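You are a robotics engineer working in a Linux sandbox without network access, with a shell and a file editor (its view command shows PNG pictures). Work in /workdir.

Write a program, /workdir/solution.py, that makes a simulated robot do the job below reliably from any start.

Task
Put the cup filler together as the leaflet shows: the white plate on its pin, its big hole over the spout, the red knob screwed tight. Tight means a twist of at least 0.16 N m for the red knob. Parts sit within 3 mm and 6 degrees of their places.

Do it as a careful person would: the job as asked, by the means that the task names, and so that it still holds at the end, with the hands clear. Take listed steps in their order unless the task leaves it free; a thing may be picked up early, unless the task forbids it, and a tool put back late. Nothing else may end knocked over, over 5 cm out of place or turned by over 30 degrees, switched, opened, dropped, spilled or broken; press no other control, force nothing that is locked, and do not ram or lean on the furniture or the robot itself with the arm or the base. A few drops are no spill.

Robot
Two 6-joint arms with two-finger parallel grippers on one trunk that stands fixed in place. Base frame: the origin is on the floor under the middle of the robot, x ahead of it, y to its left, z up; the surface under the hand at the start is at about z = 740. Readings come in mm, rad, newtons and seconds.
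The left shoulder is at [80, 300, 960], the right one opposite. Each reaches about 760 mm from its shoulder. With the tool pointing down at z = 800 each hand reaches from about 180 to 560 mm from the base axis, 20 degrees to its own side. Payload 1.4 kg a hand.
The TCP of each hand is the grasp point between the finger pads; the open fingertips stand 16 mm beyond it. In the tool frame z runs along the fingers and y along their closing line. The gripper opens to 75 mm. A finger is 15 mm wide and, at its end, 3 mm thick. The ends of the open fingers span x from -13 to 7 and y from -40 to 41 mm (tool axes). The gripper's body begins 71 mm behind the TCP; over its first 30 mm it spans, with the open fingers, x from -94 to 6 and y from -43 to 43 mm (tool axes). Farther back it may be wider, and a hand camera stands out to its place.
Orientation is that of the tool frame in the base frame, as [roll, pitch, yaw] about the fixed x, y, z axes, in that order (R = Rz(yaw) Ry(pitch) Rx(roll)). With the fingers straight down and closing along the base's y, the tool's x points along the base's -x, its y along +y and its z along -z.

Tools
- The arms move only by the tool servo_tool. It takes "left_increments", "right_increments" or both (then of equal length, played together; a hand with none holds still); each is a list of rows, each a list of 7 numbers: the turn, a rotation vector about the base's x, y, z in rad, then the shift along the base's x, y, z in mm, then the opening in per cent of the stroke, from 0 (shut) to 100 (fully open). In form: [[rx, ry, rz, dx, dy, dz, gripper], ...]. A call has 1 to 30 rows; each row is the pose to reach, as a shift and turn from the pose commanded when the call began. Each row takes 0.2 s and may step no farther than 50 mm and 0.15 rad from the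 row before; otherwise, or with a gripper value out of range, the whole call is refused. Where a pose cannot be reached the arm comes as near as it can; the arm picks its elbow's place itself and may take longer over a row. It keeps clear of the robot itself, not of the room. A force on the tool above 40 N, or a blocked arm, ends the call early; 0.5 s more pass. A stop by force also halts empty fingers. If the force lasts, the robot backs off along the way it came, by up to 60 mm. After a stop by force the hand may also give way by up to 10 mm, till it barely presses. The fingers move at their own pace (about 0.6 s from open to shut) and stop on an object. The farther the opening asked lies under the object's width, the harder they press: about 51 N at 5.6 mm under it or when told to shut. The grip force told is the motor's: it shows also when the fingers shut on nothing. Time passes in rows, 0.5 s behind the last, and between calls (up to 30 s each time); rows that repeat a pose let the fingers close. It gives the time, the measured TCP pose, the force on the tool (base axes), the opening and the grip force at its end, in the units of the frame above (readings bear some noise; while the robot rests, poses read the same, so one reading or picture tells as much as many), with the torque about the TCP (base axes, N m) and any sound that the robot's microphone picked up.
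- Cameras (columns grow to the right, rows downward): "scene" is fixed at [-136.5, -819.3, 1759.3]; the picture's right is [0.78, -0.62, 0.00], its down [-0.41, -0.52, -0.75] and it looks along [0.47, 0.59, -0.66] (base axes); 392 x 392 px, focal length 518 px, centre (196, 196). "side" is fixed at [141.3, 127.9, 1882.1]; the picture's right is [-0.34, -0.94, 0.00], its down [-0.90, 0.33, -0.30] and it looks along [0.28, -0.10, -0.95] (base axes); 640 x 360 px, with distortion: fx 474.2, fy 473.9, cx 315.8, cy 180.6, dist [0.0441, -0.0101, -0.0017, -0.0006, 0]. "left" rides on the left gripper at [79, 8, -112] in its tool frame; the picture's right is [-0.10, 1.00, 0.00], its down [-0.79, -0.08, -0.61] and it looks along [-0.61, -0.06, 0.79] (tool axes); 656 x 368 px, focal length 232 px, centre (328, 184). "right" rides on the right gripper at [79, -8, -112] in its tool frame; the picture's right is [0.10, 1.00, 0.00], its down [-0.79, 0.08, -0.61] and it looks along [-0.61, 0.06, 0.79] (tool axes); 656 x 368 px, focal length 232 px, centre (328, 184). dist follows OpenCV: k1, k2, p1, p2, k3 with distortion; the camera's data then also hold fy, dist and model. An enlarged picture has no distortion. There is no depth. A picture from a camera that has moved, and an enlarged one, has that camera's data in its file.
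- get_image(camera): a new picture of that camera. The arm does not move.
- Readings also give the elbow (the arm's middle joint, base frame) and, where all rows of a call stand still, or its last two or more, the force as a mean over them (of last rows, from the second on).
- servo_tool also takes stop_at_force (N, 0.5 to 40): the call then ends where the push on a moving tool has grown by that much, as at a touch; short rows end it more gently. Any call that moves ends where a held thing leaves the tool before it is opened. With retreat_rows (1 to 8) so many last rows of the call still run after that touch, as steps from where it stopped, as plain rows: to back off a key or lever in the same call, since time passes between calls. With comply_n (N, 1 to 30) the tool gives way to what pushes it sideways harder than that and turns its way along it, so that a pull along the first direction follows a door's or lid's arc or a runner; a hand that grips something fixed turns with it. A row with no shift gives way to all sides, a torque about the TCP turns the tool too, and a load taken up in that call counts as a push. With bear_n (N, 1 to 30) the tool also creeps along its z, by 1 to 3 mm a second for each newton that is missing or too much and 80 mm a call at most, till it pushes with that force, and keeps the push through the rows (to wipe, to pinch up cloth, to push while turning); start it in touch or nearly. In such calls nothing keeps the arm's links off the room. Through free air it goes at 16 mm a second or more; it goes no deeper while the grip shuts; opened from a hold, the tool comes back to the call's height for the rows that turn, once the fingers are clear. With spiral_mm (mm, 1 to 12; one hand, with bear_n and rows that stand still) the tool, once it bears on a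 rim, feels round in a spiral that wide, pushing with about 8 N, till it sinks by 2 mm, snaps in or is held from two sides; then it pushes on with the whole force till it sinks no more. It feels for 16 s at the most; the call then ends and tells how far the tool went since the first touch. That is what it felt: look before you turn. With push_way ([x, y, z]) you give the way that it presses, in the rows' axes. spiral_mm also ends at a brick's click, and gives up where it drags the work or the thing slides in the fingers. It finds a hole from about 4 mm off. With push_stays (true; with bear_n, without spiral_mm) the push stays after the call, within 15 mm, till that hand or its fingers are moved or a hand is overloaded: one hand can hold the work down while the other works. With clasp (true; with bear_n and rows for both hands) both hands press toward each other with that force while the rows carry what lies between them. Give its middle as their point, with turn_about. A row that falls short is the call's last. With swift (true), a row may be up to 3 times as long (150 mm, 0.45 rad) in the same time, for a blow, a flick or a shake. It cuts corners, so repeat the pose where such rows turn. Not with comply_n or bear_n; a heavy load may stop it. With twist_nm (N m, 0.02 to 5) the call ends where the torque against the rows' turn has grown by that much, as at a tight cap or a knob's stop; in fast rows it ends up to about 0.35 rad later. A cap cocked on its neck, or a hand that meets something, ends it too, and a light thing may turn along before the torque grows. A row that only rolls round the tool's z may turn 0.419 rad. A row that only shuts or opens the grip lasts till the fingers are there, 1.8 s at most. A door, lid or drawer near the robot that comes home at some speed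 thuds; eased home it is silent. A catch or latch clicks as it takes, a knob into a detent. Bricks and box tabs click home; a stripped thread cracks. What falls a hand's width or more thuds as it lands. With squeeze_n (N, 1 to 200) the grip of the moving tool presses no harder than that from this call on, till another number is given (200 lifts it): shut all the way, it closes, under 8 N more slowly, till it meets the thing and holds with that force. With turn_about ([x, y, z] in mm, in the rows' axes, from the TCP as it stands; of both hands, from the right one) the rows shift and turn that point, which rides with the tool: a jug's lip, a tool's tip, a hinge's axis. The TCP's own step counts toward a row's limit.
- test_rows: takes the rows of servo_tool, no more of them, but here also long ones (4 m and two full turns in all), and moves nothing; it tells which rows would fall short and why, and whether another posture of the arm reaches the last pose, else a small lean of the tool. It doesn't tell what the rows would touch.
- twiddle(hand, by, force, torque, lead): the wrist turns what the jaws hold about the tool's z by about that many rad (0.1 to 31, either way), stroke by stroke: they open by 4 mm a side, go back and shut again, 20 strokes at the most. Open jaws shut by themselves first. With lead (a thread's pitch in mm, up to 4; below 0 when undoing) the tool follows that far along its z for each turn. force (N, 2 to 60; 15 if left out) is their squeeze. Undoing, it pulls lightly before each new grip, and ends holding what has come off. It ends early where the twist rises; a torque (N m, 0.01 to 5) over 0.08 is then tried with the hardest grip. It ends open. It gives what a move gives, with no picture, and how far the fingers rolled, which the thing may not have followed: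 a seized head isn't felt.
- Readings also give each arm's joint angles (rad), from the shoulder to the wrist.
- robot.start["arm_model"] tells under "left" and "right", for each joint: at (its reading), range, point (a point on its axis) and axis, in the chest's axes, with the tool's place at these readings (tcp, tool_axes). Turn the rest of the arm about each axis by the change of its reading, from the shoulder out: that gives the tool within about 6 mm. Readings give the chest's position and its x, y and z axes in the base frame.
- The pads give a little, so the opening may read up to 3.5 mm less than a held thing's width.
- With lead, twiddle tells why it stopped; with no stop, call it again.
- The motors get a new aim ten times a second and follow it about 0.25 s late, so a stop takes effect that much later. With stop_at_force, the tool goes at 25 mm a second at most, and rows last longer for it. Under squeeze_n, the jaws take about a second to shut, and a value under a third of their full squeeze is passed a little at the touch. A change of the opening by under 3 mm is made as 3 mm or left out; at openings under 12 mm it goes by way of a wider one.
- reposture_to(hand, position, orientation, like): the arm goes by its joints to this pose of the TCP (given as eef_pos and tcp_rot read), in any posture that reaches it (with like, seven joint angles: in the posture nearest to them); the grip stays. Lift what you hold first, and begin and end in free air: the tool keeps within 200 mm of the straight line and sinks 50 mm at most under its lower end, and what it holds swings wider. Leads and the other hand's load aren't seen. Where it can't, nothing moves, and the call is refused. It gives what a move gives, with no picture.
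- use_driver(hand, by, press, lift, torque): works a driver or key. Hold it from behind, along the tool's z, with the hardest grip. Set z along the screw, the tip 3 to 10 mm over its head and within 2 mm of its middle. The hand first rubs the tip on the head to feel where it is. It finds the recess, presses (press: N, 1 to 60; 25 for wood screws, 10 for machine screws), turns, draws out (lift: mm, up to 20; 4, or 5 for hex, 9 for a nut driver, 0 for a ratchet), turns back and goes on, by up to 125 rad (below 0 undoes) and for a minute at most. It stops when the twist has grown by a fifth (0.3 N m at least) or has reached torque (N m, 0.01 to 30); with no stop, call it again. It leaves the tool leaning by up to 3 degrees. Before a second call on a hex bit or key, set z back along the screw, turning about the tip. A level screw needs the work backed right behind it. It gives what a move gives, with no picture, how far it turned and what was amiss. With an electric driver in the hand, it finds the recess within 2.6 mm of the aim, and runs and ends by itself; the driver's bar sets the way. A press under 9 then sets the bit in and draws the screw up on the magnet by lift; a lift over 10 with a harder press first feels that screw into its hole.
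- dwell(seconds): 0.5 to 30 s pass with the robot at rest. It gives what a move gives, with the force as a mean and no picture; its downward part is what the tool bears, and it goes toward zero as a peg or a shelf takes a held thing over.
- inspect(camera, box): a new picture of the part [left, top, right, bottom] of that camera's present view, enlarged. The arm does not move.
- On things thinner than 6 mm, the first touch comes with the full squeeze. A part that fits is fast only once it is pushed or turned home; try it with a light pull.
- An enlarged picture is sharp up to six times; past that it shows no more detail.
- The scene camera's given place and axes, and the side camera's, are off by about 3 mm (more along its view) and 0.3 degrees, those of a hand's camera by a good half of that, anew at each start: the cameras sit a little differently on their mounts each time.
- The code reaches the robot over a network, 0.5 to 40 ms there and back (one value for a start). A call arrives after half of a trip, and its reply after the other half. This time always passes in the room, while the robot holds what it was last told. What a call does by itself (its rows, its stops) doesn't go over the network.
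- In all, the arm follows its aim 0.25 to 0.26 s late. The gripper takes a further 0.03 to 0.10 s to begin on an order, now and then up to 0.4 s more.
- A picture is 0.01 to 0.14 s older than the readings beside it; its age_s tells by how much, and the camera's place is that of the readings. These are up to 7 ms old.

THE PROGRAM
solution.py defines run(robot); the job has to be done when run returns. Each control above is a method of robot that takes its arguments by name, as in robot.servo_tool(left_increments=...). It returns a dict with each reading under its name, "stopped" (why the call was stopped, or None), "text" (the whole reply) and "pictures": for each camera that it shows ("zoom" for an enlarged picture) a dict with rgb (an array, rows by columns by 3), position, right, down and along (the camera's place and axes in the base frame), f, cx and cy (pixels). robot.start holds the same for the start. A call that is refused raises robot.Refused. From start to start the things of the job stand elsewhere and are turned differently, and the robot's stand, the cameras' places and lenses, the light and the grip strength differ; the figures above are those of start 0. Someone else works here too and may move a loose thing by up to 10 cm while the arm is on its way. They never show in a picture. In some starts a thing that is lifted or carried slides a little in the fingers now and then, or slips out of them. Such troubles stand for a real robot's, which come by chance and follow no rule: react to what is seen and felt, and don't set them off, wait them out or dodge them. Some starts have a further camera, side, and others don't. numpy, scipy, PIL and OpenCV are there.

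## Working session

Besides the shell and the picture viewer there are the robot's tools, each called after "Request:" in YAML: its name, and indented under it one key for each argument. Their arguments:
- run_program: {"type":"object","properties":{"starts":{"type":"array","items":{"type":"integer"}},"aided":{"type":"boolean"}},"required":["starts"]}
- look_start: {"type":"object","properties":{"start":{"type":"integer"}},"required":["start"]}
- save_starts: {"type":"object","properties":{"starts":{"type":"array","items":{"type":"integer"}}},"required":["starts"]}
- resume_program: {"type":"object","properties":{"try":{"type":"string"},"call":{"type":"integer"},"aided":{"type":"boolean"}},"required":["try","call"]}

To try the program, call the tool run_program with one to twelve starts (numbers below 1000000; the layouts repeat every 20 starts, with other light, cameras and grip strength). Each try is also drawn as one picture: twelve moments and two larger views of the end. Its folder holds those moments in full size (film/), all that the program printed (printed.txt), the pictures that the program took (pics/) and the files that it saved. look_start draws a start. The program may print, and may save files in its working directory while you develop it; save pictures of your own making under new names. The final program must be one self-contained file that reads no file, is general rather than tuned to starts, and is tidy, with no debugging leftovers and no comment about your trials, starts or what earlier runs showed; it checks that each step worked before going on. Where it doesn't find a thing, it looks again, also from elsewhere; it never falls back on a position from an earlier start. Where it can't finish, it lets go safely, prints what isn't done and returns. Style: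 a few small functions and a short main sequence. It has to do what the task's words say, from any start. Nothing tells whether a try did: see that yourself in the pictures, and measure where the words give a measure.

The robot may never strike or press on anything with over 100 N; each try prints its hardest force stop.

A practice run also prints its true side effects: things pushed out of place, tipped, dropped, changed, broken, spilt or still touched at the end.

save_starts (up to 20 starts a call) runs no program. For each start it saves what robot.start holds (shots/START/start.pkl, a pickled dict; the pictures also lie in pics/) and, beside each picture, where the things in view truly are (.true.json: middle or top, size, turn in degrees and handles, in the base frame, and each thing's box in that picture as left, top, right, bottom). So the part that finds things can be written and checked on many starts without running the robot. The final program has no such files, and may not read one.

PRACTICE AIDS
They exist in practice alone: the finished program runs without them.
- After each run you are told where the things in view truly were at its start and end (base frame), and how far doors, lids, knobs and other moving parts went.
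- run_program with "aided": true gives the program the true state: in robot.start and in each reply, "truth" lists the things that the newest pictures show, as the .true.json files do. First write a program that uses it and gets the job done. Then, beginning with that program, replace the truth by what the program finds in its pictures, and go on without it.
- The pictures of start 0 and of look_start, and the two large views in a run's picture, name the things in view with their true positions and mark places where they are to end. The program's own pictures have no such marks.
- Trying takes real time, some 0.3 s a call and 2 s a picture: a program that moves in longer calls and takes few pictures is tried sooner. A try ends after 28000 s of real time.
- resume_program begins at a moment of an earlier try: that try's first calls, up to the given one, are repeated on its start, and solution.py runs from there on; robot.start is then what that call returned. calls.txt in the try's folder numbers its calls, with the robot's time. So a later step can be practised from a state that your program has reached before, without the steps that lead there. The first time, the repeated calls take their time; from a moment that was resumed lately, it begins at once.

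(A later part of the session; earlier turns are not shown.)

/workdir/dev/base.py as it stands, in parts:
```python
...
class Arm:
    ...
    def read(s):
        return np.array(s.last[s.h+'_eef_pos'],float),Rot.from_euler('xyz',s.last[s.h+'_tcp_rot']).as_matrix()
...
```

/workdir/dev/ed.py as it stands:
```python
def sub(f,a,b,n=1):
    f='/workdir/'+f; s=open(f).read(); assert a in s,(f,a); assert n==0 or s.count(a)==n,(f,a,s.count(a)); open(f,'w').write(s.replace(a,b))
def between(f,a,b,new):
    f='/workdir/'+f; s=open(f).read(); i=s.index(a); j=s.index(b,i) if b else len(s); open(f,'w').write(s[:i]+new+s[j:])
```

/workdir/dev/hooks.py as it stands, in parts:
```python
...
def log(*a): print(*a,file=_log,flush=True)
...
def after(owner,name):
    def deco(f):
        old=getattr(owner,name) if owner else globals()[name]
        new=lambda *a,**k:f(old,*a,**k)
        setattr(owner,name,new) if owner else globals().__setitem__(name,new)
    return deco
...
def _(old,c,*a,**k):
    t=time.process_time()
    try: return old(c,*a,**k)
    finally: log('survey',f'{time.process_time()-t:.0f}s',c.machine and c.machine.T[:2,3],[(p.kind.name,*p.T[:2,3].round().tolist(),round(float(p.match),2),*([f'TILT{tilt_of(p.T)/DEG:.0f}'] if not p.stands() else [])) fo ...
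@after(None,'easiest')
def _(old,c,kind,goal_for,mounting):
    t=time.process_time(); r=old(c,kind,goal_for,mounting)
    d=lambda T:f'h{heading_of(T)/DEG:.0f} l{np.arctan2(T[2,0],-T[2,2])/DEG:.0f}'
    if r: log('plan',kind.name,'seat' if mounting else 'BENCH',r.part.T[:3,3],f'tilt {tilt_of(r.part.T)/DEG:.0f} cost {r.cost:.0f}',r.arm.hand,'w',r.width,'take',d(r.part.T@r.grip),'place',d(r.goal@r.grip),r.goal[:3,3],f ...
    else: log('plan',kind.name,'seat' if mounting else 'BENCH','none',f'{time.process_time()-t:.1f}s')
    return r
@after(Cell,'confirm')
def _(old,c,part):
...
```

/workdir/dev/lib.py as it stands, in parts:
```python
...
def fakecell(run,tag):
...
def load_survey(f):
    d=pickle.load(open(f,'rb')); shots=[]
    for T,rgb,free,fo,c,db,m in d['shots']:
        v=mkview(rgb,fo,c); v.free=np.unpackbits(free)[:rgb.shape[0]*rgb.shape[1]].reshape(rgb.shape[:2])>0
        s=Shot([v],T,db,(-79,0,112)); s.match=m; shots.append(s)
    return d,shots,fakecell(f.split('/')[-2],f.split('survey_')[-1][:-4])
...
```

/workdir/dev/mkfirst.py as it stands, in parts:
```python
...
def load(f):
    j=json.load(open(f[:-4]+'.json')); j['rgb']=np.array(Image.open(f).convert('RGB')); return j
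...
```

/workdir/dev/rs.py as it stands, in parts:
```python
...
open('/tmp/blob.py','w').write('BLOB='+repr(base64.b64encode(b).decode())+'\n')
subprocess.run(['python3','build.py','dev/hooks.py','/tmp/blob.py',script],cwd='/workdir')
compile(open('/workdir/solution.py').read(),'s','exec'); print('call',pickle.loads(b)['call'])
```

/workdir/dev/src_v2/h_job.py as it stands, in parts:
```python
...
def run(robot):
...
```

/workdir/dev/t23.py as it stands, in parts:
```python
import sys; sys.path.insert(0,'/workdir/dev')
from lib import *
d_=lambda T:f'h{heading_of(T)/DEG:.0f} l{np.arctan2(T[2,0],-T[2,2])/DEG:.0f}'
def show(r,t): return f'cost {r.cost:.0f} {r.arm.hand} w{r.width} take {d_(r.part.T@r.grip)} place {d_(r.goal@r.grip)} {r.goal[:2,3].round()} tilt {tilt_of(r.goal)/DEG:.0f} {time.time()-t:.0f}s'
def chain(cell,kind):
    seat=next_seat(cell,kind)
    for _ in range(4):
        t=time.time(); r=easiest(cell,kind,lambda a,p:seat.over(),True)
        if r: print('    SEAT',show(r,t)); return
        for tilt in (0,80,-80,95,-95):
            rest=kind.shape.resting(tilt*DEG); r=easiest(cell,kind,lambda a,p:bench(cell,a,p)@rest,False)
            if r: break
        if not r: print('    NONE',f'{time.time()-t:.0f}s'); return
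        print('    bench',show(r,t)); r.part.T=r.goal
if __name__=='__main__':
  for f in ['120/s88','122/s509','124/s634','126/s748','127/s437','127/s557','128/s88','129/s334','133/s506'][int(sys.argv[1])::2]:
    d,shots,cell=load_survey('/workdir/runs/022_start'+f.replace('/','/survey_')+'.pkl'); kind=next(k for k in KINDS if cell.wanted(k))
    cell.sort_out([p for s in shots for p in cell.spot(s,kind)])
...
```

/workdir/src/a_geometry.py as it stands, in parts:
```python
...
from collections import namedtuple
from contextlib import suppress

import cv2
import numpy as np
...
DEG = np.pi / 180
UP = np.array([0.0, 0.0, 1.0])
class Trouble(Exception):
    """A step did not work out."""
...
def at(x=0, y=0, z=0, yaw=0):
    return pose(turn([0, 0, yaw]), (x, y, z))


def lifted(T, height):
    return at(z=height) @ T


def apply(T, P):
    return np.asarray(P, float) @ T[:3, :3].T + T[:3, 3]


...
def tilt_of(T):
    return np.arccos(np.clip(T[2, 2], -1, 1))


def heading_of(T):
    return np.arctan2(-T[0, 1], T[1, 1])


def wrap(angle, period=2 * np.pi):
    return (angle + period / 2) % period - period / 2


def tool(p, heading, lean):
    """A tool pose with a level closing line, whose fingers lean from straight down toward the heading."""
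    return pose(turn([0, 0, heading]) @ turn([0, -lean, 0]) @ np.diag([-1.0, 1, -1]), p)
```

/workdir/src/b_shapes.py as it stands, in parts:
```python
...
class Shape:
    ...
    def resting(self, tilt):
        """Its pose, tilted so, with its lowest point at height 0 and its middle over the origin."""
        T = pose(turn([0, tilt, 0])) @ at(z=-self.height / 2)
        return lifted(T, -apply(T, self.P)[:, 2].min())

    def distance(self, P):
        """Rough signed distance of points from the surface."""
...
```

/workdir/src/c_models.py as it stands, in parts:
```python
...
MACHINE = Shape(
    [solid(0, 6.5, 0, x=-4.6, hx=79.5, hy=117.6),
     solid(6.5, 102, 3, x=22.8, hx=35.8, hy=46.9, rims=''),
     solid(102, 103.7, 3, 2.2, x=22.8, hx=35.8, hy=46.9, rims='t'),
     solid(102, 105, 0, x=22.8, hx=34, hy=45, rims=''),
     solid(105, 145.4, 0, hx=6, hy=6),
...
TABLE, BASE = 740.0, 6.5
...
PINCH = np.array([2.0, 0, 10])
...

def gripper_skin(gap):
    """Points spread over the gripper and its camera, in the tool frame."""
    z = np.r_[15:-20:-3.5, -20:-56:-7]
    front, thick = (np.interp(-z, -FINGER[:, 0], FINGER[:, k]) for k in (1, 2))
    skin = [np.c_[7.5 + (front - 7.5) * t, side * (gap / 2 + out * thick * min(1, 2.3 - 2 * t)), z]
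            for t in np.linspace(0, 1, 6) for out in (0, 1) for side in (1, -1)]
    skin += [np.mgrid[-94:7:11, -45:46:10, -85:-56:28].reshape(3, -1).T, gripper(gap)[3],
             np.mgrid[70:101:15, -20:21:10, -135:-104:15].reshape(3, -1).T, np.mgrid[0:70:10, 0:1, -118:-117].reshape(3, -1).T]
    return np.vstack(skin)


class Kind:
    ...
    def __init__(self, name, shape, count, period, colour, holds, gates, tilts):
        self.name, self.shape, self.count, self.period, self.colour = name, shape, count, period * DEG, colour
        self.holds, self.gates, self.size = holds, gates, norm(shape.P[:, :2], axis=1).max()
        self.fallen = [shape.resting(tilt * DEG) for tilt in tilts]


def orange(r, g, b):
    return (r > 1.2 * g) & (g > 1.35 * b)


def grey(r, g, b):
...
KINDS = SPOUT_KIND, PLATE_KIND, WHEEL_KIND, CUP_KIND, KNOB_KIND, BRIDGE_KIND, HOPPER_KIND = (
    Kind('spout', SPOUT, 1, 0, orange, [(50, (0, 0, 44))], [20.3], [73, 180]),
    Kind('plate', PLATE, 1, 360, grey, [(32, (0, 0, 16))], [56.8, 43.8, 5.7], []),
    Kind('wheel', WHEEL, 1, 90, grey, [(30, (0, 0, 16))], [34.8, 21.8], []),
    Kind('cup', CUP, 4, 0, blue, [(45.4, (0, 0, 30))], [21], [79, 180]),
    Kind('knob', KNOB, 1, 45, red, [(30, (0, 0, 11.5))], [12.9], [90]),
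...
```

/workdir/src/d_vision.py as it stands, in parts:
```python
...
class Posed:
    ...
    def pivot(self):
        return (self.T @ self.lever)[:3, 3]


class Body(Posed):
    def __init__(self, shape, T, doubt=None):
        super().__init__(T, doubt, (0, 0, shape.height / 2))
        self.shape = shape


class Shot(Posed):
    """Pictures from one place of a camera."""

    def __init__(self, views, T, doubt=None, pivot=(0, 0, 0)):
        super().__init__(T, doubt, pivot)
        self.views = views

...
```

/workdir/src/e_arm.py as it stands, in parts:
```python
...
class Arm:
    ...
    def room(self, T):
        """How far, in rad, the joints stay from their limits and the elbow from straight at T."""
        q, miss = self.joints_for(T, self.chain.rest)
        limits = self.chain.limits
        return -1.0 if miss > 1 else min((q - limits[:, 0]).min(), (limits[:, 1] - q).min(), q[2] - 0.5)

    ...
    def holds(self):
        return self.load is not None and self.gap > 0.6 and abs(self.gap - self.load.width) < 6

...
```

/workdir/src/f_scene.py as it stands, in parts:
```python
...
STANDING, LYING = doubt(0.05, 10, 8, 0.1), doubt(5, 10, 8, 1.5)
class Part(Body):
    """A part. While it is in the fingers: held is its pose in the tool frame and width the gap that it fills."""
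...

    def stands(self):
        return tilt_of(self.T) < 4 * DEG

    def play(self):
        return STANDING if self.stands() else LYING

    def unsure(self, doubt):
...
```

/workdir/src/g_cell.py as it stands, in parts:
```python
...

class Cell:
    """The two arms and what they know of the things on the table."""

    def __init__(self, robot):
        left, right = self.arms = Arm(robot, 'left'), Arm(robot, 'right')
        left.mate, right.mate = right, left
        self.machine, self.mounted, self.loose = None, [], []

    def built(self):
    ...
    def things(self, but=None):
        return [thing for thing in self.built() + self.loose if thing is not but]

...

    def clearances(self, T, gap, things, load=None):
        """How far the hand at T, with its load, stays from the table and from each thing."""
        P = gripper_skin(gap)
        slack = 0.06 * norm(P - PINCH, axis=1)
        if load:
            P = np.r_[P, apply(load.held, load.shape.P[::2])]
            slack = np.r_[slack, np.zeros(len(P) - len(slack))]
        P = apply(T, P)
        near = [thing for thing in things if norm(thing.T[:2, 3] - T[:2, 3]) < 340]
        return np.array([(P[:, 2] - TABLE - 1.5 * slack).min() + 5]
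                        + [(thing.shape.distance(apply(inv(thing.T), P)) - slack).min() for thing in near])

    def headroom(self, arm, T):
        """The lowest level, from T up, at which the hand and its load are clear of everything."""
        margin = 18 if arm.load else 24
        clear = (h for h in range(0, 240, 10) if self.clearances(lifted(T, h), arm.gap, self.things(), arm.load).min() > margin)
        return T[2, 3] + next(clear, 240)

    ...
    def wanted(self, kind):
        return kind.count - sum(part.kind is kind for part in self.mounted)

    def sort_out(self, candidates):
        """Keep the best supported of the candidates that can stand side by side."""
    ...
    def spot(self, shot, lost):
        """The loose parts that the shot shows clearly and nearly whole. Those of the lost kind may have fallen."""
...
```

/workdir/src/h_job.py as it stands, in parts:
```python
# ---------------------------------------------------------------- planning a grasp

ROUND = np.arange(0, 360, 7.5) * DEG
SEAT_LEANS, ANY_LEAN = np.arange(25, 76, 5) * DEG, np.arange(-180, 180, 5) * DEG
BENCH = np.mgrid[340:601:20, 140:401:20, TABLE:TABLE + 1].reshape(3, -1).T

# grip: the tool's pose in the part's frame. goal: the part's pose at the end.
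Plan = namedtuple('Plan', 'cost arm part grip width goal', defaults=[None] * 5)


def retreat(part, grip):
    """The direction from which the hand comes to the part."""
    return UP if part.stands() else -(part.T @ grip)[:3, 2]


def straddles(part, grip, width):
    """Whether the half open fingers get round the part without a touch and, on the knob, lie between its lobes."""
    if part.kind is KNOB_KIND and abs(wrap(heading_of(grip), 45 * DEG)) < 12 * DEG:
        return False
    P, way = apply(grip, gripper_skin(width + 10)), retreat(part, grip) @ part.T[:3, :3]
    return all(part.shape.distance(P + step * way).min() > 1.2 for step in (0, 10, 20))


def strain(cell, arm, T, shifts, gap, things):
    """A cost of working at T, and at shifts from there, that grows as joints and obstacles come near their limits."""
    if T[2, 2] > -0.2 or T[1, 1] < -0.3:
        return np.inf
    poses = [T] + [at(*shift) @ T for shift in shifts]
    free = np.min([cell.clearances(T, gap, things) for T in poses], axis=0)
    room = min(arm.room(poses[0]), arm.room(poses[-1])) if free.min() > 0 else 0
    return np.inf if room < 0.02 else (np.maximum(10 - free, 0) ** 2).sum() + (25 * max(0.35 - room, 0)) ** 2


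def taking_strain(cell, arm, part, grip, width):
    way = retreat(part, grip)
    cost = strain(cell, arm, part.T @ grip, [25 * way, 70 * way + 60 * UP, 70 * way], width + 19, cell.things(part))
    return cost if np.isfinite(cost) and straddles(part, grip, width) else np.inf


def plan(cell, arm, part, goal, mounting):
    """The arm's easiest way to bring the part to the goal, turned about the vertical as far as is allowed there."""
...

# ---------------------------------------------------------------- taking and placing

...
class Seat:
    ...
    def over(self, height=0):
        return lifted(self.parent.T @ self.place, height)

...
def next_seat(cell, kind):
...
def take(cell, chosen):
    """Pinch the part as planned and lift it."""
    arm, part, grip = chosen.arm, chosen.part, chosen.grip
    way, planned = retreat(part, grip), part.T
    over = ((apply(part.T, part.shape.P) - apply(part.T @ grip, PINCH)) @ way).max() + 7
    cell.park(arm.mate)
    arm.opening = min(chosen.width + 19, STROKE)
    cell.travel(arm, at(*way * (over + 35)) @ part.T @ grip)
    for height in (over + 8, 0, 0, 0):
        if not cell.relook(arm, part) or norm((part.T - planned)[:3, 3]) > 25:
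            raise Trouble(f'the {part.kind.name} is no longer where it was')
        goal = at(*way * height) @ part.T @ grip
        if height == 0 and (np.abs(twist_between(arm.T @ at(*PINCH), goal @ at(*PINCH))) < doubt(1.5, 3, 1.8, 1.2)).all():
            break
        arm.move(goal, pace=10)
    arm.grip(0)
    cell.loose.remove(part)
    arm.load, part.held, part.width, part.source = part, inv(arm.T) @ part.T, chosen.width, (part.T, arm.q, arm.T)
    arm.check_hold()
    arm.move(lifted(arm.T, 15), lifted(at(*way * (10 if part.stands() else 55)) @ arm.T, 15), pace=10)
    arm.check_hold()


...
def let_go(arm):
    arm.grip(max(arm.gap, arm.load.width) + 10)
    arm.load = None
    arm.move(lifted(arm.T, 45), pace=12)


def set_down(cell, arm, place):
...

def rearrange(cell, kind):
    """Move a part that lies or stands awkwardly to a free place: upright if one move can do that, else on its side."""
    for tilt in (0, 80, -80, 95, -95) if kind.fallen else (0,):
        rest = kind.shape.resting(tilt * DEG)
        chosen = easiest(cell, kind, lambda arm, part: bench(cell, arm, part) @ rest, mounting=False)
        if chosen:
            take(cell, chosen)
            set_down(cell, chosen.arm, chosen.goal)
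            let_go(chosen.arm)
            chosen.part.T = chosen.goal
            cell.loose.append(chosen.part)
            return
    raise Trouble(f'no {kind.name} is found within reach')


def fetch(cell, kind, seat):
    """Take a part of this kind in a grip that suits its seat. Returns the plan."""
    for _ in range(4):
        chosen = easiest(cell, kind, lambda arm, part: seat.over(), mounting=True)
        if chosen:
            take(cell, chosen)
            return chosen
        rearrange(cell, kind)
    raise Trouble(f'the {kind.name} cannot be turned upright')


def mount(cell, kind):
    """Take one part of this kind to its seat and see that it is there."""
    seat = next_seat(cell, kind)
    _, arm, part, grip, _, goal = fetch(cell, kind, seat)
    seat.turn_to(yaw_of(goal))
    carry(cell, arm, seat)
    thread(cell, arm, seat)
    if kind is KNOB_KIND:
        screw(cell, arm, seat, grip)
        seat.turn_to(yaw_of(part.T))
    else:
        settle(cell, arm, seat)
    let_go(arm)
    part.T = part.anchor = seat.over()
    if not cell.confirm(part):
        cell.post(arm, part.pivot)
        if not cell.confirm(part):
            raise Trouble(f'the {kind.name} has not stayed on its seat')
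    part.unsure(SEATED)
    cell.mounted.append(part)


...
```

```bash
cd /workdir && cat > /tmp/e.py <<'E'
import sys; sys.path.insert(0,'/workdir/dev')
from ed import *
sub('src/g_cell.py','''        near = [thing for thing in things if norm(thing.T[:2, 3] - T[:2, 3]) < 340]
        return np.array([(P[:, 2] - TABLE - 1.5 * slack).min() + 5]
                        + [(thing.shape.distance(apply(inv(thing.T), P)) - slack).min() for thing in near])
''','''        return np.array([(P[:, 2] - TABLE - 1.5 * slack).min() + 5] + [thing.clearance(P, slack) for thing in things])
''')
sub('src/d_vision.py','''        self.shape = shape

''','''        self.shape = shape

    def clearance(self, P, slack, enough=30.0):
        """How far the points, less their slack, stay from it; no more than enough is told."""
        P, (low, high) = apply(inv(self.T), P), self.shape.bounds
        near = np.maximum(low - P, P - high).max(1) - slack < enough
        return (self.shape.distance(P[near]) - slack[near]).min(initial=enough)

''')
sub('src/c_models.py','def gripper_skin(gap):','@lru_cache(64)\ndef gripper_skin(gap):')
sub('src/a_geometry.py','from contextlib import suppress\n','from contextlib import suppress\nfrom functools import lru_cache\n')
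sub('dev/hooks.py','np.arctan2(T[2,0],-T[2,2])','np.arctan2(-T[2,0],-T[2,2])')
sub('dev/t23.py','np.arctan2(T[2,0],-T[2,2])','np.arctan2(-T[2,0],-T[2,2])')
E
python3 /tmp/e.py; cat > dev/t24.py <<'E'
import sys; sys.path.insert(0,'/workdir/dev')
from t23 import *
import cProfile,pstats,os
f='126/s748'
d,shots,cell=load_survey('/workdir/runs/022_start'+f.replace('/','/survey_')+'.pkl'); kind=next(k for k in KINDS if cell.wanted(k))
cell.sort_out([p for s in shots for p in cell.spot(s,kind)])
print([(p.pivot.round(),p.T[:3,2]) for p in cell.loose])
cProfile.run('chain(cell,kind)','/tmp/prof'); pstats.Stats('/tmp/prof').sort_stats('cumtime').print_stats(14)
E
export OMP_NUM_THREADS=1 OPENBLAS_NUM_THREADS=1; python3 dev/t24.py | cut -c1-150; python3 - <<'E'
import sys; sys.path.insert(0,'/workdir/dev')
from lib import *
print(tool((0,0,0),0,30*DEG), len(gripper_skin(50)))
E
```

```text
[(array([661., -95., 779.]), array([0.69, 0.58, 0.43]))]
    bench cost 0 right w52.4 take h46 l46 place h0 l30 [ 395. -280.] tilt 80 77s
    bench cost 0 right w52.4 take h-3 l15 place h-0 l15 [ 395. -280.] tilt 80 28s
    bench cost 0 right w52.4 take h-0 l15 place h-0 l15 [ 395. -280.] tilt 80 28s
    bench cost 0 right w52.4 take h-0 l15 place h-0 l15 [ 395. -280.] tilt 80 27s
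Fri Dec 25 18:35:26 2026    /tmp/prof

         163012012 function calls (163012004 primitive calls) in 160.063 seconds

   Ordered by: cumulative time
   List reduced from 207 to 14 due to restriction <14>

   ncalls  tottime  percall  cumtime  percall filename:lineno(function)
        1    0.000    0.000  160.063  160.063 {built-in method builtins.exec}
        1    0.000    0.000  160.063  160.063 <string>:1(<module>)
        1    0.000    0.000  160.063  160.063 /workdir/dev/t23.py:5(chain)
       12    0.001    0.000  160.062   13.338 /workdir/src/h_job.py:69(easiest)
       24    0.135    0.006  160.049    6.669 /workdir/src/h_job.py:40(plan)
    54048    0.275    0.000  158.164    0.003 /workdir/src/h_job.py:24(strain)
    52560    0.335    0.000  154.407    0.003 /workdir/src/h_job.py:34(taking_strain)
    19764    0.039    0.000   85.569    0.004 /workdir/src/e_arm.py:108(room)
    19764    0.145    0.000   85.506    0.004 /workdir/src/e_arm.py:101(joints_for)
    19764    3.678    0.000   84.008    0.004 /workdir/src/e_arm.py:28(solve)
    83733    1.155    0.000   71.620    0.001 /workdir/src/g_cell.py:32(clearances)
   837330   11.450    0.000   68.502    0.000 /workdir/src/d_vision.py:26(clearance)
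   359634   12.506    0.000   50.680    0.000 /workdir/src/e_arm.py:18(forward)
   840141   18.580    0.000   26.256    0.000 /workdir/src/b_shapes.py:89(distance)


[[-0.87  0.    0.5   0.  ]
 [ 0.    1.    0.    0.  ]
 [-0.5   0.   -0.87  0.  ]
 [ 0.    0.    0.    1.  ]] 660
```

```bash
cd /workdir && cat > /tmp/t.py <<'E'
import sys; sys.path.insert(0,'/workdir/dev')
from lib import *
for kind in (SPOUT_KIND,CUP_KIND,KNOB_KIND,HOPPER_KIND):
  for width,spot in kind.holds:
    for name in('axis','tool'):
        ok=[]
        for lean in range(-180,180,5):
            grip=at(yaw=22.5*DEG)@tool(spot,0,lean*DEG)@at(*-PINCH)
            P=apply(grip,gripper_skin(width+10)); way=UP if name=='axis' else -grip[:3,2]
            if all(kind.shape.distance(P+s*way).min()>1.2 for s in(0,10,20)): ok.append(lean)
        runs=np.split(ok,np.nonzero(np.diff(ok)>5)[0]+1)
        print(kind.name,width,spot,name,[(int(r[0]),int(r[-1])) for r in runs if len(r)])
E
python3 /tmp/t.py
```

```text
spout 50 (0, 0, 44) axis [(-180, 175)]
spout 50 (0, 0, 44) tool [(-180, 175)]
cup 45.4 (0, 0, 30) axis [(-180, 175)]
cup 45.4 (0, 0, 30) tool [(-180, 175)]
knob 30 (0, 0, 11.5) axis [(-180, 175)]
knob 30 (0, 0, 11.5) tool [(-180, 175)]
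hopper 6.5 (11, 45.3, 80) axis [(20, 60)]
hopper 6.5 (11, 45.3, 80) tool [(20, 60)]
hopper 6.5 (11, -45.3, 80) axis [(20, 60)]
hopper 6.5 (11, -45.3, 80) tool [(20, 60)]
hopper 52.4 (0, 0, 14) axis []
hopper 52.4 (0, 0, 14) tool [(-180, -50), (95, 175)]
```

```bash
cd /workdir && cat > /tmp/t.py <<'E'
import sys; sys.path.insert(0,'/workdir/dev')
from t23 import *
cell=fakecell('022_start126','s748'); cell.loose=[]
kind=HOPPER_KIND; arm=cell.arms[1]
for tilt in(66,80):
  part=Part(kind,at(395,-280,TABLE)@kind.shape.resting(tilt*DEG)); cell.loose=[part]
  for L in(40,50,60):
    w,spot=kind.holds[0]; grip=tool(spot,0,L*DEG)@at(*-PINCH); T=part.T@grip; way=retreat(part,grip)
    print(tilt,L,d_(T),T[:3,3],[ (round(arm.room(at(*s)@T),2), cell.clearances(at(*s)@T,w+19,cell.things(part)).min().round()) for s in (0*way,25*way,70*way+60*UP,70*way)],taking_strain(cell,arm,part,grip,w))
for x in (300,340,400,460,520):
  for z in (770,850,900):
    print(x,z,[l for l in range(-70,90,5) if arm.room(tool((x,-280,z),0,l*DEG))>0.05][::1][0:1], [l for l in range(-70,90,5) if arm.room(tool((x,-280,z),0,l*DEG))>0.05][-1:])
print(arm.chain.limits)
E
python3 /tmp/t.py
```

```text
66 40 h-0 l-26 [ 436.72 -234.7   789.61] [(np.float64(-0.13), np.float64(30.0)), (-1.0, np.float64(30.0)), (-1.0, np.float64(30.0)), (-1.0, np.float64(30.0))] inf
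66 50 h-0 l-16 [ 435.21 -234.7   790.56] [(np.float64(0.24), np.float64(30.0)), (np.float64(0.14), np.float64(30.0)), (-1.0, np.float64(30.0)), (np.float64(-0.09), np.float64(30.0))] inf
66 60 h-0 l-6 [ 433.57 -234.7   791.24] [(np.float64(0.53), np.float64(30.0)), (np.float64(0.45), np.float64(30.0)), (np.float64(0.05), np.float64(30.0)), (np.float64(0.28), np.float64(30.0))] 3.0141947783732546
80 40 h-0 l-40 [ 438.35 -234.7   781.09] [(-1.0, np.float64(16.0)), (-1.0, np.float64(30.0)), (-1.0, np.float64(30.0)), (-1.0, np.float64(30.0))] inf
80 50 h-0 l-30 [ 437.13 -234.7   782.38] [(-1.0, np.float64(30.0)), (-1.0, np.float64(30.0)), (-1.0, np.float64(30.0)), (-1.0, np.float64(30.0))] inf
80 60 h-0 l-20 [ 435.69 -234.7   783.43] [(np.float64(0.13), np.float64(30.0)), (np.float64(0.01), np.float64(30.0)), (-1.0, np.float64(30.0)), (-1.0, np.float64(30.0))] inf
300 770 [-45] [40]
300 850 [-35] [50]
300 900 [-25] [60]
340 770 [-40] [50]
340 850 [-30] [55]
340 900 [-20] [65]
400 770 [-30] [60]
400 850 [-20] [75]
400 900 [-15] [75]
460 770 [-15] [65]
460 850 [-10] [75]
460 900 [-5] [85]
520 770 [-5] [75]
520 850 [0] [80]
520 900 [5] [85]
[[-2.58  3.02]
 [-1.54  2.06]
 [ 0.03  3.05]
 [-1.54  1.54]
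 [ 0.03  3.11]
 [-2.06  2.06]]
```

```bash
cd /workdir && cat > /tmp/e.py <<'E'
import sys; sys.path.insert(0,'/workdir/dev')
from ed import *
between('src/h_job.py','# ---------------------------------------------------------------- planning a grasp','# ---------------------------------------------------------------- taking and placing','''# ---------------------------------------------------------------- planning a grasp

ROUND = np.arange(0, 360, 7.5) * DEG
SEAT_LEANS, ANY_LEAN = np.arange(25, 76, 5) * DEG, np.arange(-180, 180, 5) * DEG
BENCH = np.mgrid[300:561:20, 140:441:20, TABLE:TABLE + 1].reshape(3, -1).T

# grip: the tool's pose in the part's frame. goal: the part's pose at the end. mounting: whether that is its seat.
Plan = namedtuple('Plan', 'cost arm part grip width goal mounting', defaults=[None] * 6)


def retreat(T, grip):
    """The direction from which the hand comes to a part at T."""
    return UP if stands(T) else -(T @ grip)[:3, 2]


class Planner:
    """Works out how one arm can move one part."""

    def __init__(self, cell, arm, part):
        self.arm, self.part, self.kind, self.things = arm, part, part.kind, cell.things(part)

    def straddles(self, T, grip, width):
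        """Whether the half open fingers get round the part without a touch and, on the knob, lie between its lobes."""
        if self.kind is KNOB_KIND and abs(wrap(heading_of(grip), 45 * DEG)) < 15 * DEG:
            return False
        P, way = apply(grip, gripper_skin(width + 10)), retreat(T, grip) @ T[:3, :3]
        return all(self.kind.shape.distance(P + step * way).min() > 1.2 for step in (0, 10, 20))

    def strain(self, T, shifts, gap):
        """A cost of working at T, and at shifts from there, that grows as joints and obstacles near their limits."""
        if T[2, 2] > -0.2 or T[1, 1] < -0.3 or abs(T[2, 1]) > 0.35:
            return np.inf
        poses = [T] + [at(*shift) @ T for shift in shifts]
        room = min(self.arm.room(poses[0]), self.arm.room(poses[-1]))
        if room < 0.02:
            return np.inf
        free = np.min([clearances(T, gap, self.things) for T in poses], axis=0)
        cost = (np.maximum(10 - free, 0) ** 2).sum() + (25 * max(0.35 - room, 0)) ** 2 + 50 * abs(T[2, 1])
        return cost if free.min() > 0 else np.inf

    def on_table(self, T, grip, width):
        """The strain of taking the part from the table at T, or of putting it there."""
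        way = retreat(T, grip)
        cost = self.strain(T @ grip, [25 * way, 60 * way + 10 * UP], width + 19)
        return cost if np.isfinite(cost) and self.straddles(T, grip, width) else np.inf

    def on_seat(self, goals, grip, width):
        """The strain of mounting the part, for each of its turns on the seat. The knob is turned on from there."""
        rise = max(TABLE + MACHINE.height + 20 - goals[0][2, 3], self.kind.gates[0] + 20)
        costs = [self.strain(lifted(T @ grip, 4), [25 * UP, rise * UP], width + 8) for T in goals]
        return np.max([np.roll(costs, k) for k in range(13 if self.kind is KNOB_KIND else 1)], axis=0)

    def plan(self, start, goal, mounting):
        """The easiest way to bring the part from start to goal, turned about its axis as far as is allowed there."""
        best, period = Plan(np.inf), self.kind.period * (mounting and self.kind is not KNOB_KIND)
        goals = [goal @ at(yaw=angle) for angle in ROUND] if mounting else [goal]
        fits = np.abs(wrap(ROUND - ROUND[:, None], period)) < 0.01 if period else True
        for lean, (width, spot) in product(SEAT_LEANS if mounting else ANY_LEAN, self.kind.holds):
            pinch, cost = tool(spot, 0, lean) @ at(*-PINCH), (lean / DEG - 25) * 1.5 * mounting
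            if cost >= best.cost:
                continue
            grips = [at(yaw=angle) @ pinch for angle in ROUND]
            placing = self.on_seat(goals, pinch, width) if mounting else self.on_table(goal, pinch, width)
            if np.min(placing) + cost >= best.cost:
                continue
            taking = np.array([[self.on_table(start, grip, width)] for grip in grips])
            turns = np.abs(np.subtract([heading_of(T @ pinch) for T in goals], [[heading_of(start @ g)] for g in grips]))
            total = np.where(fits, cost + taking + placing + turns * (30 if period else 1), np.inf)
            i, j = np.unravel_index(total.argmin(), total.shape)
            if total[i, j] < best.cost:
                best = Plan(total[i, j], self.arm, self.part, grips[i], width, goals[j] @ at(yaw=-ROUND[i]), mounting)
        return best

    def stations(self):
        """Poses, upright and lying, in which the part can rest on a near and a far free place of the table."""
        places = BENCH * (1, self.arm.side, 1)
        free = np.min([thing.shape.distance(apply(inv(thing.T), places + 5 * UP)) for thing in self.things], axis=0)
        free = np.minimum(free, self.kind.size + 70)
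        spots = [places[np.argmax(free - 0.4 * norm(BENCH[:, :2] - wish, axis=1))] for wish in ((330, 280), (470, 280))]
        tilts = [0] + [side * tilt_of(rest) for rest in self.kind.fallen[:1] for side in (1, -1)]
        return [at(*spot) @ self.kind.shape.resting(tilt) for tilt in tilts for spot in spots]

    def detour(self, seat):
        """The first of the fewest moves from station to station after which the part can be brought to the seat."""
        stations, reached = dict(enumerate(self.stations())), [(Plan(0), self.part.T)]
        while reached:
            moves = [(self.plan(T, goal, False), first, k) for first, T in reached for k, goal in stations.items()]
            reached, routes = [], []
            for move, first, k in sorted(moves, key=lambda m: m[0].cost + m[1].cost):
                if move.arm and stations.pop(k, None) is not None:
                    first = (first if first.arm else move)._replace(cost=first.cost + move.cost + 100)
                    reached.append((first, move.goal))
                    routes.append(first._replace(cost=first.cost + self.plan(move.goal, seat, True).cost))
            if np.isfinite(easiest(routes).cost):
                return easiest(routes)
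        return Plan(np.inf)


def easiest(plans):
    return min(plans, key=lambda plan: plan.cost, default=Plan(np.inf))


def next_move(cell, kind, seat):
    """The easiest move of a part of this kind to the seat or, failing that, to where it can be taken better."""
    planners = [Planner(cell, arm, part) for part in cell.loose for arm in cell.arms
                if part.kind is kind and arm.side * part.T[1, 3] > -130]
    move = easiest(planner.plan(planner.part.T, seat, True) for planner in planners)
    if np.isinf(move.cost):
        move = easiest(planner.detour(seat) for planner in planners)
    if np.isinf(move.cost):
        raise Trouble(f'no {kind.name} is found within reach')
    return move


''')
between('src/h_job.py','def rearrange(cell, kind):','def mount(cell, kind):','''def fetch(cell, kind, seat):
    """Take a part of this kind in a grip that suits its seat; one that lies awkwardly is first put down elsewhere."""
    for _ in range(5):
        move = next_move(cell, kind, seat.over())
        take(cell, move)
        if move.mounting:
            return move
        set_down(cell, move.arm, move.goal)
        let_go(move.arm)
        move.part.T = move.goal
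        cell.loose.append(move.part)
    raise Trouble(f'the {kind.name} cannot be turned upright')


''')
sub('src/h_job.py','_, arm, part, grip, _, goal = fetch','_, arm, part, grip, _, goal, _ = fetch')
sub('src/h_job.py','retreat(part, grip), part.T','retreat(part.T, grip), part.T')
sub('src/h_job.py','10 if part.stands() else 55','10 if stands(part.T) else 45')
sub('src/h_job.py','''    arm.grip(max(arm.gap, arm.load.width) + 10)
    arm.load = None
    arm.move(lifted(arm.T, 45), pace=12)''','''    way = retreat(arm.T @ arm.load.held, inv(arm.load.held))
    arm.grip(max(arm.gap, arm.load.width) + 10)
    arm.load = None
    arm.move(at(*45 * way) @ arm.T, pace=12)''')
sub('src/f_scene.py','''    def stands(self):
        return tilt_of(self.T) < 4 * DEG

    def play(self):
        return STANDING if self.stands() else LYING
''','''    def play(self):
        return STANDING if stands(self.T) else LYING
''')
sub('src/a_geometry.py','''def heading_of(T):''','''def stands(T):
    return tilt_of(T) < 30 * DEG


def heading_of(T):''')
sub('src/a_geometry.py','from functools import lru_cache\n','from functools import lru_cache\nfrom itertools import product\n')
between('src/g_cell.py','    def clearances(self','    def headroom','')
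sub('src/g_cell.py','''class Cell:''','''def clearances(T, gap, things, load=None):
    """How far the hand at T, with its load, stays from the table and from each thing."""
    P = gripper_skin(gap)
    slack = 0.06 * norm(P - PINCH, axis=1)
    if load:
        P = np.r_[P, apply(load.held, load.shape.P[::2])]
        slack = np.r_[slack, np.zeros(len(P) - len(slack))]
    P = apply(T, P)
    return np.array([(P[:, 2] - TABLE - 1.5 * slack).min() + 5] + [thing.clearance(P, slack) for thing in things])


class Cell:''')
sub('src/g_cell.py','self.clearances(','clearances(')
between('dev/hooks.py',"@after(None,'easiest')","@after(Cell,'confirm')",'''@after(None,'next_move')
def _(old,c,kind,seat):
    t=time.process_time(); r=old(c,kind,seat)
    d=lambda T:f'h{heading_of(T)/DEG:.0f} l{np.arctan2(-T[2,0],-T[2,2])/DEG:.0f}'
    log('plan',kind.name,'seat' if r.mounting else 'BENCH',r.part.T[:3,3],f'tilt {tilt_of(r.part.T)/DEG:.0f} cost {r.cost:.0f}',r.arm.hand,'w',r.width,'take',d(r.part.T@r.grip),'place',d(r.goal@r.grip),r.goal[:3,3],f'tilt {tilt_of(r.goal)/DEG:.0f} {time.process_time()-t:.1f}s')
    return r
''')
sub('dev/hooks.py','not p.stands()','not stands(p.T)')
between('dev/t23.py','def chain','if __name__','''def chain(cell,kind):
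    seat=next_seat(cell,kind)
    for _ in range(5):
        t=time.time()
        try: r=next_move(cell,kind,seat.over())
        except Trouble: print('    NONE',f'{time.time()-t:.0f}s'); return
        print('    SEAT' if r.mounting else '    bench',show(r,t)); r.part.T=r.goal
        if r.mounting: return
''')
sub('dev/t23.py','not p.stands()','not stands(p.T)')
E
python3 /tmp/e.py; export OMP_NUM_THREADS=1 OPENBLAS_NUM_THREADS=1; (python3 dev/t23.py 0 > /tmp/o0 2>&1 &  python3 dev/t23.py 1 > /tmp/o1 2>&1; wait); cat /tmp/o0 /tmp/o1
```

```text
120/s88 spout [(array([477., 102., 770.]), array([-0.04,  0.96,  0.27]))]
    SEAT cost 17 left w50 take h93 l-39 place h18 l35 [487.  34.] tilt 0 3s
124/s634 cup [(array([ 454., -103.,  761.]), array([-0.06, -0.98,  0.18]))]
    SEAT cost 75 right w45.4 take h-93 l-35 place h28 l45 [522. -16.] tilt 0 4s
127/s437 cup [(array([515., -39., 771.]), array([ 0.62, -0.77,  0.18]))]
    NONE 10s
128/s88 spout [(array([387., 118., 763.]), array([-0.96,  0.01,  0.29]))]
    bench cost 102 left w50 take h-1 l48 place h-0 l-25 [320. 280.] tilt 0 16s
    SEAT cost 0 left w50 take h7 l25 place h-1 l25 [495.  40.] tilt 0 0s
133/s506 cup [(array([ 486., -254.,  761.]), array([-0.75,  0.63,  0.2 ]))]
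    bench cost 164 right w45.4 take h-40 l49 place h-0 l-30 [ 320. -280.] tilt 0 9s
    SEAT cost 52 right w45.4 take h60 l35 place h59 l35 [529. -17.] tilt 0 1s
122/s509 knob [(array([456., 142., 756.]), array([-0.,  0.,  1.]))]
    SEAT cost 101 left w30 take h-64 l40 place h7 l40 [521.  29.] tilt 0 3s
126/s748 hopper [(array([661., -95., 779.]), array([0.69, 0.58, 0.43]))]
    bench cost 231 right w52.4 take h46 l41 place h-0 l39 [ 278. -280.] tilt 66 38s
    SEAT cost 45 right w6.5 take h0 l-11 place h0 l55 [580.  34.] tilt 0 5s
127/s557 cup [(array([548., -67., 769.]), array([-0.06,  0.98,  0.19])), (array([ 423., -293.,  762.]), array([-0.87, -0.34,  0.36]))]
    bench cost 227 right w45.4 take h22 l49 place h-0 l-20 [ 320. -280.] tilt 0 22s
    SEAT cost 124 right w45.4 take h60 l45 place h52 l45 [542.  78.] tilt 0 6s
129/s334 cup [(array([ 547., -270.,  759.]), array([-0.02, -0.01, -1.  ]))]
    NONE 6s
```

```bash
cd /workdir && cat > /tmp/t.py <<'E'
import sys; sys.path.insert(0,'/workdir/dev')
from t23 import *
f='129/s334'
d,shots,cell=load_survey('/workdir/runs/022_start'+f.replace('/','/survey_')+'.pkl'); kind=next(k for k in KINDS if cell.wanted(k))
cell.sort_out([p for s in shots for p in cell.spot(s,kind)])
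print([(p.kind.name,p.pivot.round()) for p in cell.loose])
part=next(p for p in cell.loose if not stands(p.T)); pl=Planner(cell,cell.arms[1],part); w,spot=kind.holds[0]
def feas(T,angles): 
    return [int(round(l/DEG)) for l in ANY_LEAN if any(np.isfinite(pl.on_table(T,at(yaw=a)@tool(spot,0,l)@at(*-PINCH),w)) for a in angles)]
print(feas(part.T,ROUND))
for s in pl.stations(): print(s[:3,3],s[:3,2],feas(s,[0]))
E
python3 /tmp/t.py
```

```text
[('bridge', array([459., 426., 752.])), ('hopper', array([ 654., -356.,  786.])), ('cup', array([ 376., -199.,  759.])), ('cup', array([ 447., -321.,  759.])), ('cup', array([ 547., -270.,  759.])), ('cup', array([ 345., -297.,  759.])), ('knob', array([451., 288., 750.]))]
[-180, -175, -170, -165, -160, -155, -150, -145, -140, -135, 150, 155, 160, 165, 170, 175]
[ 300. -400.  740.] [0. 0. 1.] [-35, -30, -25, -20, -15, -10, -5, 0, 5, 10, 15, 20, 25, 30, 35, 40, 45, 50, 55]
[ 500. -220.  740.] [0. 0. 1.] [0, 5, 10, 15, 20, 25, 30, 35, 40]
[ 281.84 -400.    758.48] [0.98 0.   0.19] [50, 55, 60, 65, 70, 75, 80, 85, 90, 95, 100, 105, 110, 115, 120, 125, 130]
[ 481.84 -220.    758.48] [0.98 0.   0.19] [80, 85, 90, 95, 100, 105, 110, 115, 120]
[ 318.16 -400.    758.48] [-0.98  0.    0.19] [-115, -110, -105, -100, -95, -90, -85, -80, -75, -70, -65, -60, -55, -50, -45, -40, -35, -30]
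[ 518.16 -220.    758.48] [-0.98  0.    0.19] [-80, -75, -70, -65, -60, -55, -50, -45, -40, -35]
```

```bash
cd /workdir && cat > /tmp/e.py <<'E'
import sys; sys.path.insert(0,'/workdir/dev')
from ed import *
between('src/h_job.py','    def stations(self):','def easiest','''    def stations(self):
        """Poses, upright and lying, in which the part can be let go on near and far free places of the table."""
        places = BENCH * (1, self.arm.side, 1)
        free = np.min([thing.shape.distance(apply(inv(thing.T), places + 5 * UP)) for thing in self.things], axis=0)
        free = np.minimum(free, self.kind.size + 70)
        spots = [places[np.argmax(free - 0.4 * norm(BENCH[:, :2] - wish, axis=1))] for wish in ((330, 280), (470, 320))]
        tilts = [0] + [side * tilt for rest in self.kind.fallen[:1] for tilt in (tilt_of(rest), 105 * DEG) for side in (1, -1)]
        return [at(*spot) @ self.kind.shape.resting(tilt) for tilt in tilts for spot in spots]

    def detour(self, seat):
        """The first of the fewest moves from station to station after which the part can be brought to the seat."""
        stations, reached = dict(enumerate(self.stations())), [(Plan(0), self.part.T)]
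        while reached:
            moves = [(first, self.plan(T, goal, False), k) for first, T in reached for k, goal in stations.items()]
            reached = []
            for first, move, k in sorted(moves, key=lambda m: m[0].cost + m[1].cost):
                if move.arm and stations.pop(k, None) is not None:
                    rest = self.kind.rested(move.goal)
                    cost = first.cost + move.cost + 100 * (1 + abs(tilt_of(rest) - tilt_of(move.goal)))
                    reached.append(((first if first.arm else move)._replace(cost=cost), rest))
            best = easiest(first._replace(cost=first.cost + self.plan(T, seat, True).cost) for first, T in reached)
            if np.isfinite(best.cost):
                return best
        return Plan(np.inf)


''')
sub('src/h_job.py','move.part.T = move.goal','move.part.T = kind.rested(move.goal)')
sub('src/c_models.py','''for tilt in tilts]
''','''for tilt in tilts]

    def rested(self, T):
        """How a part comes to rest that is let go on the table at T."""
        middle = apply(T, self.shape.height / 2 * UP)
        return T if stands(T) else at(*middle[:2], TABLE, np.arctan2(T[1, 2], T[0, 2])) @ self.fallen[0]
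''')
sub('dev/t23.py','r.part.T=r.goal','r.part.T=kind.rested(r.goal)')
sub('dev/t23.py',"if not stands(p.T) or kind.count==1","if not stands(p.T) or kind.count==1",0) if 0 else None
E
python3 /tmp/e.py; export OMP_NUM_THREADS=1 OPENBLAS_NUM_THREADS=1; (python3 dev/t23.py 0 > /tmp/o0 2>&1 &  python3 dev/t23.py 1 > /tmp/o1 2>&1; wait); cat /tmp/o0 /tmp/o1
```

```text
120/s88 spout [(array([477., 102., 770.]), array([-0.04,  0.96,  0.27]))]
    SEAT cost 17 left w50 take h93 l-39 place h18 l35 [487.  34.] tilt 0 3s
124/s634 cup [(array([ 454., -103.,  761.]), array([-0.06, -0.98,  0.18]))]
    SEAT cost 75 right w45.4 take h-93 l-35 place h28 l45 [522. -16.] tilt 0 4s
127/s437 cup [(array([515., -39., 771.]), array([ 0.62, -0.77,  0.18]))]
    NONE 14s
128/s88 spout [(array([387., 118., 763.]), array([-0.96,  0.01,  0.29]))]
    bench cost 102 left w50 take h-1 l48 place h-0 l-25 [320. 280.] tilt 0 26s
    SEAT cost 0 left w50 take h7 l25 place h-1 l25 [495.  40.] tilt 0 0s
133/s506 cup [(array([ 486., -254.,  761.]), array([-0.75,  0.63,  0.2 ]))]
    bench cost 164 right w45.4 take h-40 l49 place h-0 l-30 [ 320. -280.] tilt 0 15s
    SEAT cost 52 right w45.4 take h60 l35 place h59 l35 [529. -17.] tilt 0 1s
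122/s509 knob [(array([456., 142., 756.]), array([-0.,  0.,  1.]))]
    SEAT cost 101 left w30 take h-64 l40 place h7 l40 [521.  29.] tilt 0 3s
126/s748 hopper [(array([661., -95., 779.]), array([0.69, 0.58, 0.43]))]
    bench cost 225 right w52.4 take h46 l46 place h-0 l5 [ 276. -280.] tilt 105 58s
    SEAT cost 45 right w6.5 take h-0 l-11 place h0 l55 [580.  34.] tilt 0 5s
127/s557 cup [(array([548., -67., 769.]), array([-0.06,  0.98,  0.19])), (array([ 423., -293.,  762.]), array([-0.87, -0.34,  0.36]))]
    bench cost 227 right w45.4 take h22 l49 place h-0 l-20 [ 320. -280.] tilt 0 33s
    SEAT cost 124 right w45.4 take h60 l45 place h52 l45 [542.  78.] tilt 0 7s
129/s334 cup [(array([ 547., -270.,  759.]), array([-0.02, -0.01, -1.  ]))]
    bench cost 370 right w45.4 take h101 l-30 place h-0 l45 [ 302. -280.] tilt 105 20s
    SEAT cost 95 right w45.4 take h-0 l-19 place h-1 l60 [579.  36.] tilt 0 2s
```

```bash
cd /workdir && cat > /tmp/e.py <<'E'
import sys; sys.path.insert(0,'/workdir/dev')
from ed import *
sub('src/h_job.py','cost = first.cost + move.cost + 100 * (1 + abs(tilt_of(rest) - tilt_of(move.goal)))','cost = first.cost + move.cost + 400 * abs(tilt_of(rest) - tilt_of(move.goal))')
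E
python3 /tmp/e.py; echo "I0=0;MOST=0" > dev/p.py; python3 build.py dev/hooks.py && python3 -c "import ast;ast.parse(open('solution.py').read())"; cat dev/ok.py dev/lg.py | head -60
```

```text
# ok.py: worst end offsets from pasted truth are read by eye; this lists the knob's last strokes
import sys,glob,re
for d in sorted(glob.glob(f'/workdir/runs/{sys.argv[1]}*'),key=lambda d:int(d.split('start')[-1])):
    L=open(d+'/log.txt').read().split('\n'); k=[i for i,l in enumerate(L) if "'squeeze_n': 14" in l]
    n=sum('twist_nm' in l for l in L); s=sum('twist_nm' in l and 'torque grew' in l for l in L)
    print(d.split('start')[-1],f'strokes {n} stops {s}',[re.search(r'M\[.*, (.*?)\] gap ([\d.]+)',L[i+1]).groups() for i in k],end='; ')
import sys,re
# lg.py run kind[#k] [all]: the log of one mount
run,kind=sys.argv[1:3]; L=open(f'/workdir/runs/{run}/log.txt').read().split('\n')
secs=[];prev=False
for l in L:
    p=l.startswith('plan')
    if p and not prev: secs.append([])
    prev=p
    if secs: secs[-1].append(l)
for want in kind.split(','):
  name,_,k=want.partition('#')
  for i,s in enumerate([s for s in secs if s[0].split()[1]==name]):
    if k and i!=int(k): continue
    on='all' in sys.argv
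    for l in s:
        if 'watch' in l: on=True
        if not on and l.startswith('    #'): continue
        l=re.sub(r' +',' ',l).replace('[ ','[').replace(' ]',']').replace("'",'').replace(',','')
        l=re.sub(r' at \[[^]]*\]','',l); l=re.sub(r'\.(?=[] ])','',l); l=l.replace('-0 ','0 ').replace('-0]','0]')
        if 'short' in sys.argv:
            l=re.sub(r' \| arm w\[[^]]*\] d\[[^]]*\]','',l); l=re.sub(r' obs.*','',l); l=re.sub(r' by w\[[^]]*\]','',l); l=re.sub(r' M\[.*?\]','',l)
        print(l[:230])
```

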